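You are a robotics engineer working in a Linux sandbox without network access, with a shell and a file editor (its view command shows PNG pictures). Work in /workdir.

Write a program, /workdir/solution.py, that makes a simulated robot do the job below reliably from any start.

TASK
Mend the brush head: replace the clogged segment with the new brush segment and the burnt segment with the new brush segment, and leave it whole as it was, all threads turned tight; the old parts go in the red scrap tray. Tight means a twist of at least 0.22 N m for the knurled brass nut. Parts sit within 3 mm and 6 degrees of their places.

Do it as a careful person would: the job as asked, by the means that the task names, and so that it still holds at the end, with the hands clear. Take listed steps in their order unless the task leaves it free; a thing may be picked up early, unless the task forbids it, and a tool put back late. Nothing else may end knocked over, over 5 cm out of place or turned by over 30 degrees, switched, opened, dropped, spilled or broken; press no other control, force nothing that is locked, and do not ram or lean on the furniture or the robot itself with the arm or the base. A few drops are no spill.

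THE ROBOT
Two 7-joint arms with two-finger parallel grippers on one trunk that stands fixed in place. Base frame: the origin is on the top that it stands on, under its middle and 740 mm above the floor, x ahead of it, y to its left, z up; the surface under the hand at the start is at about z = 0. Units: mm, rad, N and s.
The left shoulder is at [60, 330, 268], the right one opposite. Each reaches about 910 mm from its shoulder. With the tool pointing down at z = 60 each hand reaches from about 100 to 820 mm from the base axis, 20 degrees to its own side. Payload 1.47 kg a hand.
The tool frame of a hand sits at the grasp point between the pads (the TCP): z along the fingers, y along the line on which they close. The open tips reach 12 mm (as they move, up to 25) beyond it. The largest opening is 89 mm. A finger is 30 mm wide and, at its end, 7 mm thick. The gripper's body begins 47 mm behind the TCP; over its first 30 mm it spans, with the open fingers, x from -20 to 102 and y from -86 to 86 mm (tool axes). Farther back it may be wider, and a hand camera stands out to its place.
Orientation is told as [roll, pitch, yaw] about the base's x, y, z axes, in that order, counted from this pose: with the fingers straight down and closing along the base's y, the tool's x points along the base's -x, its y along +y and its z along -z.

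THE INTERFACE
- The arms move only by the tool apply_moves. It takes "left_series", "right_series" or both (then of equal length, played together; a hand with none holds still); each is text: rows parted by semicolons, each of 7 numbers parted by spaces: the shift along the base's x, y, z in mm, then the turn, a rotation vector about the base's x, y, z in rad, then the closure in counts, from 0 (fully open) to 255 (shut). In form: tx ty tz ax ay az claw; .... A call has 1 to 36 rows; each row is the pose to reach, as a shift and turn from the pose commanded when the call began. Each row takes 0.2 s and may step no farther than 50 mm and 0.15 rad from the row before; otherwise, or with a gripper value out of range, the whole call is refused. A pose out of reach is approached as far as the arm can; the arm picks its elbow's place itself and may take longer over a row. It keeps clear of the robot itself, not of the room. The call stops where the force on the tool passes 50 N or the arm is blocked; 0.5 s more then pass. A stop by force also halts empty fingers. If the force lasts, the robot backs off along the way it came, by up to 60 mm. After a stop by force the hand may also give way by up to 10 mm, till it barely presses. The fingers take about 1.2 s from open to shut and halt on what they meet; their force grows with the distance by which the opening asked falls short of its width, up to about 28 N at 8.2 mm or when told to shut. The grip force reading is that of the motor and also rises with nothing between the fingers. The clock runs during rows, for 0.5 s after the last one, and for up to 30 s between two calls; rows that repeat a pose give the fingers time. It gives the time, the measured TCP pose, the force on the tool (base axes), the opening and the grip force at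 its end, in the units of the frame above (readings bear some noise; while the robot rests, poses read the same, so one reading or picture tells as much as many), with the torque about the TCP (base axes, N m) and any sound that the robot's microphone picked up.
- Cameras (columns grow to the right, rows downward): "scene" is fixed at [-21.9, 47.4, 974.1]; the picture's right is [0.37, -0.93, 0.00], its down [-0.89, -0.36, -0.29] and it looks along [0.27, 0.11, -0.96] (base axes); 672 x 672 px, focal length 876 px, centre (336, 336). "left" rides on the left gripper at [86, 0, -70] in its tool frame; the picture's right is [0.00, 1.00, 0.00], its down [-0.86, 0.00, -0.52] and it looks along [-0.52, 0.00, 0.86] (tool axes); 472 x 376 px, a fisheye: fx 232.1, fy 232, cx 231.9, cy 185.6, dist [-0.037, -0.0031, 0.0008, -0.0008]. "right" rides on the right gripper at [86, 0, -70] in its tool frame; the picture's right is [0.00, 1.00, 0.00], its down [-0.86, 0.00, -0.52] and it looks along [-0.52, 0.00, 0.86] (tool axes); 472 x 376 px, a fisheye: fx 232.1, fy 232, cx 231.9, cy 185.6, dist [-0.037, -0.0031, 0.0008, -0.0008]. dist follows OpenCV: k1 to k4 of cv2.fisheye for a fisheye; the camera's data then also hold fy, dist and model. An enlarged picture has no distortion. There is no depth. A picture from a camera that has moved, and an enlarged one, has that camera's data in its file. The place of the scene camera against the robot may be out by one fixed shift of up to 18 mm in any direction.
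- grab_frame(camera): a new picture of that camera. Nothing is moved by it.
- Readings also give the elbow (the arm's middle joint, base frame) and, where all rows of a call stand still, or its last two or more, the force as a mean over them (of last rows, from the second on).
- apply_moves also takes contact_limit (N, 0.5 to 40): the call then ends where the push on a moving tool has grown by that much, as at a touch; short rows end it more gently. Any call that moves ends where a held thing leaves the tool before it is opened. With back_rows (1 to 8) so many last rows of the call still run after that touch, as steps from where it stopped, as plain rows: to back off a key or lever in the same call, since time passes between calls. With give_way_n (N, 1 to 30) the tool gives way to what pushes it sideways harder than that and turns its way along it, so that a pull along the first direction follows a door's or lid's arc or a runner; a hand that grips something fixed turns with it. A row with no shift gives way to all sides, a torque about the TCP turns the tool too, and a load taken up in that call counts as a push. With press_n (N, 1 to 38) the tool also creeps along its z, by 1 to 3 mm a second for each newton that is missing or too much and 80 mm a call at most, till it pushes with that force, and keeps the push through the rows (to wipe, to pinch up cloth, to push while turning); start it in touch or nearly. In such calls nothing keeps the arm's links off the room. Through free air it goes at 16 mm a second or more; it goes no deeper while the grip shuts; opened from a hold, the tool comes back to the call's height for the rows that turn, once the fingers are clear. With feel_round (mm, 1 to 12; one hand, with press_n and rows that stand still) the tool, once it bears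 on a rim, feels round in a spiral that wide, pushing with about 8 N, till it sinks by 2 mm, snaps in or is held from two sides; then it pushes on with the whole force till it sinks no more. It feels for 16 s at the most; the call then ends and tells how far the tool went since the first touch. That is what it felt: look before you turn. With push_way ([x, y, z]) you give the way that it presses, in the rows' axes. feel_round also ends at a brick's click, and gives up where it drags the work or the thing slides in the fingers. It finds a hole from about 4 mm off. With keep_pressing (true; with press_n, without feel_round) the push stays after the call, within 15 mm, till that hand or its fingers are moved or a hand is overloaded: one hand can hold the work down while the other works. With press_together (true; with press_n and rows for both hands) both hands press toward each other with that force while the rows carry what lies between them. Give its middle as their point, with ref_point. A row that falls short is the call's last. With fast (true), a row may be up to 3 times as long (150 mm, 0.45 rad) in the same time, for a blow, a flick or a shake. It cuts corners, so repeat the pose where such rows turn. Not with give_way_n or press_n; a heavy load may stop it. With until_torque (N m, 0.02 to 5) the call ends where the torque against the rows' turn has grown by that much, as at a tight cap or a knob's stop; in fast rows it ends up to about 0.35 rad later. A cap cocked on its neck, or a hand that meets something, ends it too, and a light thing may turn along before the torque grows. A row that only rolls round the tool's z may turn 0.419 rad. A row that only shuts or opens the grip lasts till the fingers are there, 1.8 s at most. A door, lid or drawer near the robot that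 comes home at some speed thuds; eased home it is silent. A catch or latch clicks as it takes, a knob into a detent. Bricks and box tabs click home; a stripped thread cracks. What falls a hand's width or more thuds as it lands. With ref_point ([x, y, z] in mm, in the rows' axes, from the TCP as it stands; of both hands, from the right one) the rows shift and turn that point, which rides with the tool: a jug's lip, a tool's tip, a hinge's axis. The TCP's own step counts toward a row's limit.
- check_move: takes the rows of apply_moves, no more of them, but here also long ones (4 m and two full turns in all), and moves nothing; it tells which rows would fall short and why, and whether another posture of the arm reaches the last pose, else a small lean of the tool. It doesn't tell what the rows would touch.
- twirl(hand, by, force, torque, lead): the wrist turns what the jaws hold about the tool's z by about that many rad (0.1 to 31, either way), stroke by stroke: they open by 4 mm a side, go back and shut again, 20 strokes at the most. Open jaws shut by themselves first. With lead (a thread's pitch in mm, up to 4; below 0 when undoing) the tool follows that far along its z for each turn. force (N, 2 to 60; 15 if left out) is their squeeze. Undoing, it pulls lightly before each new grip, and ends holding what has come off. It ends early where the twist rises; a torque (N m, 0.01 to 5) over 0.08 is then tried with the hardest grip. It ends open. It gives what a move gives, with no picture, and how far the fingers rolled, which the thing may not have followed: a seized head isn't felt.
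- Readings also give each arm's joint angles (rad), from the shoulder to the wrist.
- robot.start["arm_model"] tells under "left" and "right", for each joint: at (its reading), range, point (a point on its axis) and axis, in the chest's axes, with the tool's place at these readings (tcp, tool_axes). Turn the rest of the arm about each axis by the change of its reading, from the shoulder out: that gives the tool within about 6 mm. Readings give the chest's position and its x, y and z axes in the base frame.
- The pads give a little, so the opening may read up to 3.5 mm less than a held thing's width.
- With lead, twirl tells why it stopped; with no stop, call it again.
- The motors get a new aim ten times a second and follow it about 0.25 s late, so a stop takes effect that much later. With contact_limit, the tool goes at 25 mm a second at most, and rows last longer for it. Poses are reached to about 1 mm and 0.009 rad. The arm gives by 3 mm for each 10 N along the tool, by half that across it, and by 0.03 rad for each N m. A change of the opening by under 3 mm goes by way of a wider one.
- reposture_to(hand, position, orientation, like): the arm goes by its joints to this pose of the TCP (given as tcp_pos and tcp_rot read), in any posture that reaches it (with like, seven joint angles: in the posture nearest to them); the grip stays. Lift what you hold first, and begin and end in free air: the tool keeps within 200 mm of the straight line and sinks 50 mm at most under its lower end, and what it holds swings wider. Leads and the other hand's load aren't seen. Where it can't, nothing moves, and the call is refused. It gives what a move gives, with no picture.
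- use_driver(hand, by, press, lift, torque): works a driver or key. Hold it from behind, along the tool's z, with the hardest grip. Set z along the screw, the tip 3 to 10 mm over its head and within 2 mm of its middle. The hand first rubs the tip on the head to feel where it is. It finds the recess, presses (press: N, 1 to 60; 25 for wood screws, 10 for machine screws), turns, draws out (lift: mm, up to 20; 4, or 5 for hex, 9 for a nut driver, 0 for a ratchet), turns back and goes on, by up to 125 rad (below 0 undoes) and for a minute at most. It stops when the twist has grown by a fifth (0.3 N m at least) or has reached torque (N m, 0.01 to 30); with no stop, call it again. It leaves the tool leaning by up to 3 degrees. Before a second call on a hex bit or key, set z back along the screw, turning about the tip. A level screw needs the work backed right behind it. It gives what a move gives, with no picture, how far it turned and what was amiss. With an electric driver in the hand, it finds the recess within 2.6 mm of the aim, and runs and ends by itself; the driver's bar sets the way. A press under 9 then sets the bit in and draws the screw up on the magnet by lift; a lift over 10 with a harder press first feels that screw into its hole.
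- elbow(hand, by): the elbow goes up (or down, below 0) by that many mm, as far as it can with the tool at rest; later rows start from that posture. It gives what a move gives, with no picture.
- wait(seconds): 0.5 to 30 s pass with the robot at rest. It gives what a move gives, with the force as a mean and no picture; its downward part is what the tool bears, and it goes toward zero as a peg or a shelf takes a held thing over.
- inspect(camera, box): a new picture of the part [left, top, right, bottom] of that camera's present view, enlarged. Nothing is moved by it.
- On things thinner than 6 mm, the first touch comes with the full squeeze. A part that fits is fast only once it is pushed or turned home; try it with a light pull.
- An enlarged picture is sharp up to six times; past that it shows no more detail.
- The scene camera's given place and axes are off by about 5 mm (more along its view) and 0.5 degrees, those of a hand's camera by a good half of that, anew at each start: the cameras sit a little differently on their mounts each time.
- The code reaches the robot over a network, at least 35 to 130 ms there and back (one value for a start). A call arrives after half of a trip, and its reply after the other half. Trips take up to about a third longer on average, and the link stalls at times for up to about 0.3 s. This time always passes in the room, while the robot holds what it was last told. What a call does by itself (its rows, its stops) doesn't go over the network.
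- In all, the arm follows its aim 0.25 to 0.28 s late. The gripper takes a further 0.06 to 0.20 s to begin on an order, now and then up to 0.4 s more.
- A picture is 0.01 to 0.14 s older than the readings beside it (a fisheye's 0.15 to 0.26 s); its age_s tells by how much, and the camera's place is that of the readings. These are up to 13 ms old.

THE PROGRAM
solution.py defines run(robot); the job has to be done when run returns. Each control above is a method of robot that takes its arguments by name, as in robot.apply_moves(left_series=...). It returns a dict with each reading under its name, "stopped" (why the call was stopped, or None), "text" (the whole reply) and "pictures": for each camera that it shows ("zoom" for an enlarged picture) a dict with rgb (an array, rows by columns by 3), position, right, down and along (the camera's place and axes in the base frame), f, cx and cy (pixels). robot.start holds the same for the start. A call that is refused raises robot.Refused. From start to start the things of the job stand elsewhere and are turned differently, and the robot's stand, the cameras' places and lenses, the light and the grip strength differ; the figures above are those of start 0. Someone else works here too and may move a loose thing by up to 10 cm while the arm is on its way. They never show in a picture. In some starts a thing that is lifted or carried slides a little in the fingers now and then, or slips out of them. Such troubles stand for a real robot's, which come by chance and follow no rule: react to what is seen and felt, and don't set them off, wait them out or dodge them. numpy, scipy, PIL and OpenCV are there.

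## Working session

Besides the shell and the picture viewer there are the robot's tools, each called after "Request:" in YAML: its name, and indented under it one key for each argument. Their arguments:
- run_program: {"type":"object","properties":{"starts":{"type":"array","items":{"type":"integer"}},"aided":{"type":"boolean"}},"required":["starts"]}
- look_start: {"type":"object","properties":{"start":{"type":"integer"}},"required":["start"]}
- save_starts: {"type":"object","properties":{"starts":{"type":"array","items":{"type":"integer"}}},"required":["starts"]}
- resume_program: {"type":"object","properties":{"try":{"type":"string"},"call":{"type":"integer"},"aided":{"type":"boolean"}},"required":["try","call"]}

Start 0 reads:
time: 0.0
left_tcp_pos: [333.4, 417.2, 369.6]
left_tcp_rot: [0.0, 0.0, 0.0]
left_ft_force: [0.1, -0.3, -0.4]
left_wrist_torque: [0.0, 0.0, 0.0]
left_opening: 88.9
left_grasp_force: 0.0
left_joint angles: [-0.951, -0.714, 0.401, 2.182, 0.26, 1.632, 2.517]
left_elbow: [-12.8, 190.1, 520.2]
right_tcp_pos: [510.8, 3.5, 278.6]
right_tcp_rot: [0.0, 0.0, 0.0]
right_ft_force: [-0.3, 0.6, -0.3]
right_wrist_torque: [-0.01, -0.02, 0.03]
right_opening: 88.6
right_grasp_force: 0.2
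right_joint angles: [0.351, 0.304, 0.342, 1.527, -0.105, 1.328, -2.436]
right_elbow: [179.7, -267.8, 533.2]
chest position: [-0.0, -0.0, 268.0]
chest axes: [[1.0, 0.0, 0.0], [0.0, 1.0, 0.0], [0.0, 0.0, 1.0]]
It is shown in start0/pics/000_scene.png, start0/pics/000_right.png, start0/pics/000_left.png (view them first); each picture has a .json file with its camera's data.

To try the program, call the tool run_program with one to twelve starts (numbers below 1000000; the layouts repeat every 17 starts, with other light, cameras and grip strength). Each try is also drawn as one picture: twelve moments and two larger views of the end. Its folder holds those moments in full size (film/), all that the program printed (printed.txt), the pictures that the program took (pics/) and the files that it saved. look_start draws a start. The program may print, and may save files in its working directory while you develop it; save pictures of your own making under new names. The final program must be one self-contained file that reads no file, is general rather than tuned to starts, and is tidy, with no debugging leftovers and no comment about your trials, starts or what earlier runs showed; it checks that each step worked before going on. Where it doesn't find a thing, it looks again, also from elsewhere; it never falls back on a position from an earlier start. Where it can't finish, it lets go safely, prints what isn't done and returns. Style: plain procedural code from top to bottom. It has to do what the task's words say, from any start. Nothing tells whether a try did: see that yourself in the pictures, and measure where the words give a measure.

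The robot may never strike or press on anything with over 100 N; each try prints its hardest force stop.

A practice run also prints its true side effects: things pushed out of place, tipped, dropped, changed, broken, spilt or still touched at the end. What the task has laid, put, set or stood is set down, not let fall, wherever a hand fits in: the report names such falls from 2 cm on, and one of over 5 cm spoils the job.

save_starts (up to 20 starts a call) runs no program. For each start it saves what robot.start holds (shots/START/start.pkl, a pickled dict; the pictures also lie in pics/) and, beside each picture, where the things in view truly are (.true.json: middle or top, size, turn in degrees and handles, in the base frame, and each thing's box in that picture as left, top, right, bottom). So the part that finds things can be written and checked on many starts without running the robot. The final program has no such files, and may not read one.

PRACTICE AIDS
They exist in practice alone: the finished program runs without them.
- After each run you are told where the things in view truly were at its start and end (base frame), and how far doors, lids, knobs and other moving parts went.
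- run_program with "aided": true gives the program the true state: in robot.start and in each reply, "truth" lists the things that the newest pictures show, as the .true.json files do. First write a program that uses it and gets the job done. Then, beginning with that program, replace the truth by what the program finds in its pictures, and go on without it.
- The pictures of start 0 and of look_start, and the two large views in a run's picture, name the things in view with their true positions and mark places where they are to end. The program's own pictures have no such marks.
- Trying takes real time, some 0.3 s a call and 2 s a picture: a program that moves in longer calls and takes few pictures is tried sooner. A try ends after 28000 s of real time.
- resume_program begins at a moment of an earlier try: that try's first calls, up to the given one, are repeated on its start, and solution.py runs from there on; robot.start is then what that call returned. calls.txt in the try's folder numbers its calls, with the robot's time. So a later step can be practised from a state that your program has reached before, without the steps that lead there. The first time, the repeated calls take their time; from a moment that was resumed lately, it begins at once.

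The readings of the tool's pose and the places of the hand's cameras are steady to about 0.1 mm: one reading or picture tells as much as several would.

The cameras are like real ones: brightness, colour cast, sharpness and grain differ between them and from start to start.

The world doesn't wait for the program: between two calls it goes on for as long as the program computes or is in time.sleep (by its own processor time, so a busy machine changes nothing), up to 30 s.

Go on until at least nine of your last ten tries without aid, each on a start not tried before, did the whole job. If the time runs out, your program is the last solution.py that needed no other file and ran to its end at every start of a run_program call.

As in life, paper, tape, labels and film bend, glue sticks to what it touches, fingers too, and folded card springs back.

```bash
cd /workdir; ls -laR . | head -50; cat start0/pics/*.json; nproc; free -g; python3 -c "import cv2, scipy, numpy, sys; print(cv2.__version__, scipy.__version__, numpy.__version__, sys.version)"
```

```text
.:
total 16
drwxr-xr-x  4 agent agent 4096 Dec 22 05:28 .
drwxr-xr-x 22 root  root  4096 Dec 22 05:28 ..
drwxr-xr-x  2 agent agent 4096 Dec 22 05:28 pics
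drwxr-xr-x  3 agent agent 4096 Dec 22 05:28 start0

./pics:
total 8
drwxr-xr-x 2 agent agent 4096 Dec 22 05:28 .
drwxr-xr-x 4 agent agent 4096 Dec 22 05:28 ..

./start0:
total 12
drwxr-xr-x 3 agent agent 4096 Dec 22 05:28 .
drwxr-xr-x 4 agent agent 4096 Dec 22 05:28 ..
drwxr-xr-x 2 agent agent 4096 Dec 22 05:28 pics

./start0/pics:
total 1036
drwxr-xr-x 2 agent agent   4096 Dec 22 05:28 .
drwxr-xr-x 3 agent agent   4096 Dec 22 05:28 ..
-rw-r--r-- 1 agent agent    270 Jan  1  1970 000_left.json
-rw-r--r-- 1 agent agent 241925 Jan  1  1970 000_left.png
-rw-r--r-- 1 agent agent    265 Jan  1  1970 000_right.json
-rw-r--r-- 1 agent agent 240884 Jan  1  1970 000_right.png
-rw-r--r-- 1 agent agent    194 Jan  1  1970 000_scene.json
-rw-r--r-- 1 agent agent 549151 Jan  1  1970 000_scene.png
{"position": [246.8, 416.8, 439.3], "right": [0.0018, 1.0, 0.0001], "down": [0.8559, -0.0016, 0.5171], "along": [0.5171, -0.0008, -0.8559], "f": 232.1, "cx": 231.9, "cy": 185.6, "fy": 232.0, "dist": [-0.037, -0.0031, 0.0008, -0.0008], "model": "fisheye", "age_s": 0.241}{"position": [424.8, 3.7, 348.5], "right": [0.0019, 1.0, 0.0008], "down": [0.856, -0.002, 0.5169], "along": [0.5169, -0.0003, -0.856], "f": 232.1, "cx": 231.9, "cy": 185.6, "fy": 232.0, "dist": [-0.037, -0.0031, 0.0008, -0.0008], "model": "fisheye", "age_s": 0.239}{"position": [-21.9, 47.4, 974.1], "right": [0.3746, -0.9272, 0.0], "down": [-0.8862, -0.3581, -0.2939], "along": [0.2725, 0.1101, -0.9559], "f": 876.3, "cx": 336.0, "cy": 336.0, "age_s": 0.031}2
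               total        used        free      shared  buff/cache   available
Mem:               3           0           3           0           0           3
Swap:              0           0           0
4.12.0 1.16.1 2.3.5 3.13.15 (main, Aug  5 2026, 12:25:43) [GCC 15.3.0]
```

View /workdir/start0/pics/000_scene.png

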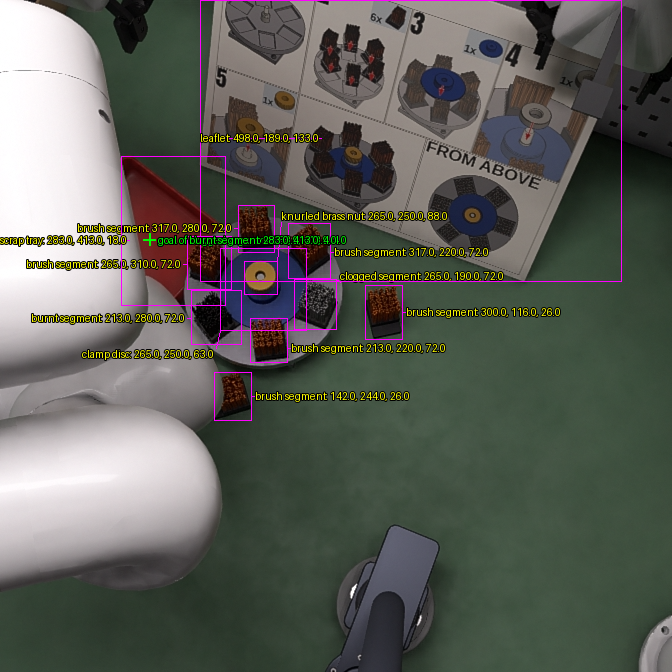

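View /workdir/start0/pics/000_right.png

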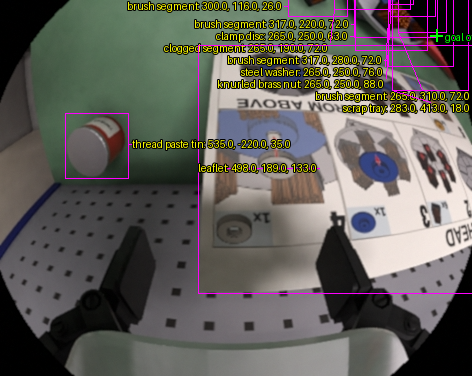

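View /workdir/start0/pics/000_left.png

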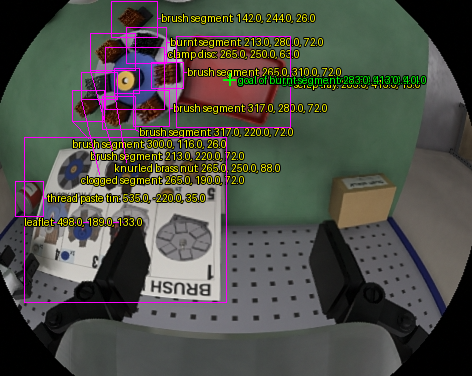

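Request:
save_starts:
  starts: [0,1,2,3,4,5,6,7,8,9,10,11,12,13,14,15,16]

```text
shots/0: start.pkl, pics/000_scene.true.json, pics/000_right.true.json, pics/000_left.true.json
shots/1: start.pkl, pics/000_scene.true.json, pics/000_right.true.json, pics/000_left.true.json
shots/2: start.pkl, pics/000_scene.true.json, pics/000_right.true.json, pics/000_left.true.json
shots/3: start.pkl, pics/000_scene.true.json, pics/000_right.true.json, pics/000_left.true.json
shots/4: start.pkl, pics/000_scene.true.json, pics/000_right.true.json, pics/000_left.true.json
shots/5: start.pkl, pics/000_scene.true.json, pics/000_right.true.json, pics/000_left.true.json
shots/6: start.pkl, pics/000_scene.true.json, pics/000_right.true.json, pics/000_left.true.json
shots/7: start.pkl, pics/000_scene.true.json, pics/000_right.true.json, pics/000_left.true.json
shots/8: start.pkl, pics/000_scene.true.json, pics/000_right.true.json, pics/000_left.true.json
shots/9: start.pkl, pics/000_scene.true.json, pics/000_right.true.json, pics/000_left.true.json
shots/10: start.pkl, pics/000_scene.true.json, pics/000_right.true.json, pics/000_left.true.json
shots/11: start.pkl, pics/000_scene.true.json, pics/000_right.true.json, pics/000_left.true.json
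shots/12: start.pkl, pics/000_scene.true.json, pics/000_right.true.json, pics/000_left.true.json
shots/13: start.pkl, pics/000_scene.true.json, pics/000_right.true.json, pics/000_left.true.json
shots/14: start.pkl, pics/000_scene.true.json, pics/000_right.true.json, pics/000_left.true.json
shots/15: start.pkl, pics/000_scene.true.json, pics/000_right.true.json, pics/000_left.true.json
shots/16: start.pkl, pics/000_scene.true.json, pics/000_right.true.json, pics/000_left.true.json
```

```bash
cd /workdir; ls shots/0 shots/0/pics; cat shots/0/pics/000_scene.true.json; echo; cat shots/0/pics/000_left.true.json; echo; python3 -c "
import pickle
s=pickle.load(open('shots/0/start.pkl','rb'))
for k,v in s.items():
    if k=='pictures':
        for c,p in v.items(): print(c,{a:(b.shape if a=='rgb' else b) for a,b in p.items()})
    else: print(k,repr(v))
"
```

```text
shots/0:
pics
start.pkl

shots/0/pics:
000_left.json
000_left.png
000_left.true.json
000_right.json
000_right.png
000_right.true.json
000_scene.json
000_scene.png
000_scene.true.json
{"time_s": 0.0, "things": [{"name": "brush segment", "centre": [142.0, 244.0, 26.0], "size": [44.0, 34.0, 52.0], "yaw": -51.0, "tilt": 0, "foot_top_z": [0.0, 53.0], "box": [214, 372, 251, 420]}, {"name": "brush segment", "centre": [317.0, 220.0, 72.0], "size": [44.0, 34.0, 52.0], "yaw": -30.0, "tilt": 0, "foot_top_z": [46.0, 99.0], "box": [288, 223, 330, 278]}, {"name": "brush segment", "centre": [317.0, 280.0, 72.0], "size": [44.0, 34.0, 52.0], "yaw": 30.0, "tilt": 0, "foot_top_z": [46.0, 99.0], "box": [238, 205, 274, 252]}, {"name": "brush segment", "centre": [265.0, 310.0, 72.0], "size": [44.0, 34.0, 52.0], "yaw": 90.0, "tilt": 0, "foot_top_z": [46.0, 99.0], "box": [187, 236, 231, 289]}, {"name": "brush segment", "centre": [300.0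, 116.0, 26.0], "size": [44.0, 34.0, 52.0], "yaw": 34.0, "tilt": 0, "foot_top_z": [0.0, 53.0], "box": [365, 285, 402, 339]}, {"name": "brush segment", "centre": [213.0, 220.0, 72.0], "size": [44.0, 34.0, 52.0], "yaw": -150.0, "tilt": 0, "foot_top_z": [46.0, 99.0], "box": [250, 318, 287, 362]}, {"name": "clamp disc", "centre": [265.0, 250.0, 63.0], "size": [97.0, 97.0, 18.0], "yaw": -90.0, "tilt": 0, "foot_top_z": [54.0, 72.0], "box": [220, 248, 306, 330]}, {"name": "steel washer", "centre": [265.0, 250.0, 76.0], "size": [28.0, 28.0, 8.0], "yaw": -90.0, "tilt": 0, "foot_top_z": [72.0, 80.0]}, {"name": "knurled brass nut", "centre": [265.0, 250.0, 88.0], "size": [34.0, 34.0, 16.0], "yaw": -90.0, "tilt": 0, "foot_top_z": [80.0, 96.0], "box": [244, 261, 277, 294]}, {"name": "clogged segment", "centre": [265.0, 190.0, 72.0], "size": [44.0, 34.0, 52.0], "yaw": -90.0, "tilt": 0, "foot_top_z": [46.0, 99.0], "box": [294, 279, 336, 329]}, {"name": "burnt segment", "centre": [213.0, 280.0, 72.0], "size": [44.0, 34.0, 52.0], "yaw": 150.0, "tilt": 0, "foot_top_z": [46.0, 99.0], "box": [191, 290, 241, 344]}, {"name": "red scrap tray", "top": [283.0, 413.0, 4.0], "size": [154.0, 114.0], "yaw": -107.0}, {"name": "leaflet", "centre": [498.0, 189.0, 133.0], "size": [420.0, 193.0, 265.0], "yaw": -89.0, "tilt": 0, "foot_top_z": [0.0, 265.0], "box": [200, 0, 621, 281]}, {"name": "thread paste tin", "centre": [535.0, -220.0, 35.0], "size": [82.0, 82.0, 70.0], "yaw": -95.0, "tilt": 0, "foot_top_z": [0.0, 70.0]}, {"name": "scrap tray", "centre": [283.0, 413.0, 18.0], "size": [170.0, 130.0, 35.0], "yaw": -107.0, "tilt": 0, "foot_top_z": [0.0, 35.0], "box": [121, 156, 225, 305]}]}
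{"time_s": 0.0, "things": [{"name": "brush segment", "centre": [142.0, 244.0, 26.0], "size": [44.0, 34.0, 52.0], "yaw": -51.0, "tilt": 0, "foot_top_z": [0.0, 53.0], "box": [111, 1, 157, 37]}, {"name": "brush segment", "centre": [317.0, 220.0, 72.0], "size": [44.0, 34.0, 52.0], "yaw": -30.0, "tilt": 0, "foot_top_z": [46.0, 99.0], "box": [102, 96, 135, 129]}, {"name": "brush segment", "centre": [317.0, 280.0, 72.0], "size": [44.0, 34.0, 52.0], "yaw": 30.0, "tilt": 0, "foot_top_z": [46.0, 99.0], "box": [133, 90, 169, 126]}, {"name": "brush segment", "centre": [265.0, 310.0, 72.0], "size": [44.0, 34.0, 52.0], "yaw": 90.0, "tilt": 0, "foot_top_z": [46.0, 99.0], "box": [151, 62, 183, 88]}, {"name": "brush segment", "centre": [300.0, 116.0, 26.0], "size": [44.0, 34.0, 52.0], "yaw": 34.0, "tilt": 0, "foot_top_z": [0.0, 53.0], "box": [72, 90, 104, 121]}, {"name": "brush segment", "centre": [213.0, 220.0, 72.0], "size": [44.0, 34.0, 52.0], "yaw": -150.0, "tilt": 0, "foot_top_z": [46.0, 99.0], "box": [90, 33, 135, 70]}, {"name": "clamp disc", "centre": [265.0, 250.0, 63.0], "size": [97.0, 97.0, 18.0], "yaw": -90.0, "tilt": 0, "foot_top_z": [54.0, 72.0], "box": [105, 47, 164, 109]}, {"name": "steel washer", "centre": [265.0, 250.0, 76.0], "size": [28.0, 28.0, 8.0], "yaw": -90.0, "tilt": 0, "foot_top_z": [72.0, 80.0]}, {"name": "knurled brass nut", "centre": [265.0, 250.0, 88.0], "size": [34.0, 34.0, 16.0], "yaw": -90.0, "tilt": 0, "foot_top_z": [80.0, 96.0], "box": [114, 68, 139, 93]}, {"name": "clogged segment", "centre": [265.0, 190.0, 72.0], "size": [44.0, 34.0, 52.0], "yaw": -90.0, "tilt": 0, "foot_top_z": [46.0, 99.0], "box": [81, 72, 117, 99]}, {"name": "burnt segment", "centre": [213.0, 280.0, 72.0], "size": [44.0, 34.0, 52.0], "yaw": 150.0, "tilt": 0, "foot_top_z": [46.0, 99.0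], "box": [126, 27, 166, 63]}, {"name": "red scrap tray", "top": [283.0, 413.0, 4.0], "size": [154.0, 114.0], "yaw": -107.0}, {"name": "leaflet", "centre": [498.0, 189.0, 133.0], "size": [420.0, 193.0, 265.0], "yaw": -89.0, "tilt": 0, "foot_top_z": [0.0, 265.0], "box": [24, 137, 226, 302]}, {"name": "thread paste tin", "centre": [535.0, -220.0, 35.0], "size": [82.0, 82.0, 70.0], "yaw": -95.0, "tilt": 0, "foot_top_z": [0.0, 70.0], "box": [15, 181, 43, 216]}, {"name": "scrap tray", "centre": [283.0, 413.0, 18.0], "size": [170.0, 130.0, 35.0], "yaw": -107.0, "tilt": 0, "foot_top_z": [0.0, 35.0], "box": [176, 36, 290, 127]}]}
stopped None
text 'time: 0.0\nleft_tcp_pos: [333.4, 417.2, 369.6]\nleft_tcp_rot: [0.0, 0.0, 0.0]\nleft_ft_force: [0.1, -0.3, -0.4]\nleft_wrist_torque: [0.0, 0.0, 0.0]\nleft_opening: 88.9\nleft_grasp_force: 0.0\nleft_joint angles: [-0.951, -0.714, 0.401, 2.182, 0.26, 1.632, 2.517]\nleft_elbow: [-12.8, 190.1, 520.2]\nright_tcp_pos: [510.8, 3.5, 278.6]\nright_tcp_rot: [0.0, 0.0, 0.0]\nright_ft_force: [-0.3, 0.6, -0.3]\nright_wrist_torque: [-0.01, -0.02, 0.03]\nright_opening: 88.6\nright_grasp_force: 0.2\nright_joint angles: [0.351, 0.304, 0.342, 1.527, -0.105, 1.328, -2.436]\nright_elbow: [179.7, -267.8, 533.2]\nchest position: [-0.0, -0.0, 268.0]\nchest axes: [[1.0, 0.0, 0.0], [0.0, 1.0, 0.0], [0.0, 0.0, 1.0]]'
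time 0.0
left_tcp_pos [333.4, 417.2, 369.6]
left_tcp_rot [0.0, 0.0, 0.0]
left_ft_force [0.1, -0.3, -0.4]
left_wrist_torque [0.0, 0.0, 0.0]
left_opening 88.9
left_grasp_force 0.0
left_joint angles [-0.951, -0.714, 0.401, 2.182, 0.26, 1.632, 2.517]
left_elbow [-12.8, 190.1, 520.2]
right_tcp_pos [510.8, 3.5, 278.6]
right_tcp_rot [0.0, 0.0, 0.0]
right_ft_force [-0.3, 0.6, -0.3]
right_wrist_torque [-0.01, -0.02, 0.03]
right_opening 88.6
right_grasp_force 0.2
right_joint angles [0.351, 0.304, 0.342, 1.527, -0.105, 1.328, -2.436]
right_elbow [179.7, -267.8, 533.2]
chest position [-0.0, -0.0, 268.0]
chest axes [[1.0, 0.0, 0.0], [0.0, 1.0, 0.0], [0.0, 0.0, 1.0]]
scene {'position': array([-21.9,  47.4, 974.1]), 'right': array([ 0.3746, -0.9272,  0.    ]), 'down': array([-0.8862, -0.3581, -0.2939]), 'along': array([ 0.2725,  0.1101, -0.9559]), 'f': 876.3, 'cx': 336.0, 'cy': 336.0, 'age_s': 0.031, 'rgb': (672, 672, 3)}
right {'position': array([424.8,   3.7, 348.5]), 'right': array([1.9e-03, 1.0e+00, 8.0e-04]), 'down': array([ 0.856 , -0.002 ,  0.5169]), 'along': array([ 5.169e-01, -3.000e-04, -8.560e-01]), 'f': 232.1, 'cx': 231.9, 'cy': 185.6, 'fy': 232.0, 'dist': array([-0.037 , -0.0031,  0.0008, -0.0008]), 'model': 'fisheye', 'age_s': 0.239, 'rgb': (376, 472, 3)}
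left {'position': array([246.8, 416.8, 439.3]), 'right': array([1.8e-03, 1.0e+00, 1.0e-04]), 'down': array([ 0.8559, -0.0016,  0.5171]), 'along': array([ 5.171e-01, -8.000e-04, -8.559e-01]), 'f': 232.1, 'cx': 231.9, 'cy': 185.6, 'fy': 232.0, 'dist': array([-0.037 , -0.0031,  0.0008, -0.0008]), 'model': 'fisheye', 'age_s': 0.241, 'rgb': (376, 472, 3)}
arm_model {'left': {'at': [-0.95051, -0.71384, 0.40108, 2.18184, 0.25936, 1.63101, 2.51729], 'range': [[-3.05433, 3.05433], [-2.02458, 2.05949], [-3.05433, 3.05433], [-0.05236, 3.15905], [-3.05433, 3.05433], [-1.65806, 3.10669], [-3.05433, 3.05433]], 'point': [[60.0, 330.0, 0.0], [60.0, 330.0, 0.0], [-51.5, 173.9, 221.5], [-13.6, 191.7, 253.1], [271.7, 372.8, 348.5], [271.7, 372.8, 348.5], [333.4, 417.2, 251.5]], 'axis': [[0.0, 0.0, -1.0], [-0.8137, 0.5813, 0.0], [0.3806, 0.5328, -0.7558], [-0.5776, 0.7753, 0.2556], [-0.8099, -0.5835, -0.0602], [-0.5845, 0.8114, -0.0004], [-0.0002, 0.0004, 1.0]], 'slides': [False, False, False, False, False, False, False], 'tcp': [333.4, 417.2, 101.7], 'tool_axes': [[-1.0, 0.0, -0.0002], [0.0, 1.0, -0.0004], [0.0002, -0.0004, -1.0]]}, 'right': {'at': [0.35133, 0.30386, 0.34296, 1.52751, -0.10385, 1.3282, -2.43683], 'range': [[-3.05433, 3.05433], [-2.02458, 2.05949], [-3.05433, 3.05433], [-0.05236, 3.15905], [-3.05433, 3.05433], [-1.65806, 3.10669], [-3.05433, 3.05433]], 'point': [[60.0, -330.0, 0.0], [60.0, -330.0, 0.0], [142.3, -299.8, 279.6], [180.6, -267.0, 264.8], [453.1, -45.7, 257.3], [453.1, -45.7, 257.3], [511.0, 3.5, 160.3]], 'axis': [[0.0, 0.0, 1.0], [-0.3442, 0.9389, 0.0], [0.281, 0.103, 0.9542], [-0.6254, 0.7738, 0.1006], [0.7395, 0.6289, -0.2403], [-0.6478, 0.7618, 0.0], [0.0, 0.0, -1.0]], 'slides': [False, False, False, False, False, False, False], 'tcp': [511.0, 3.5, 10.5], 'tool_axes':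 [[-1.0, 0.0, 0.0], [0.0, 1.0, 0.0], [0.0, 0.0, -1.0]]}}
```

```bash
cd /workdir; python3 -c "
from PIL import Image, ImageDraw
for part,rng in enumerate([range(0,6),range(6,12),range(12,17)]):
    im=Image.new('RGB',(672*3,672*2))
    for i,s in enumerate(rng):
        a=Image.open(f'shots/{s}/pics/000_scene.png').convert('RGB')
        ImageDraw.Draw(a).text((5,5),str(s),fill=(255,255,0))
        im.paste(a,(672*(i%3),672*(i//3)))
    im.save(f'pics/m{part}.png')
"
```

```text
(no output)
```

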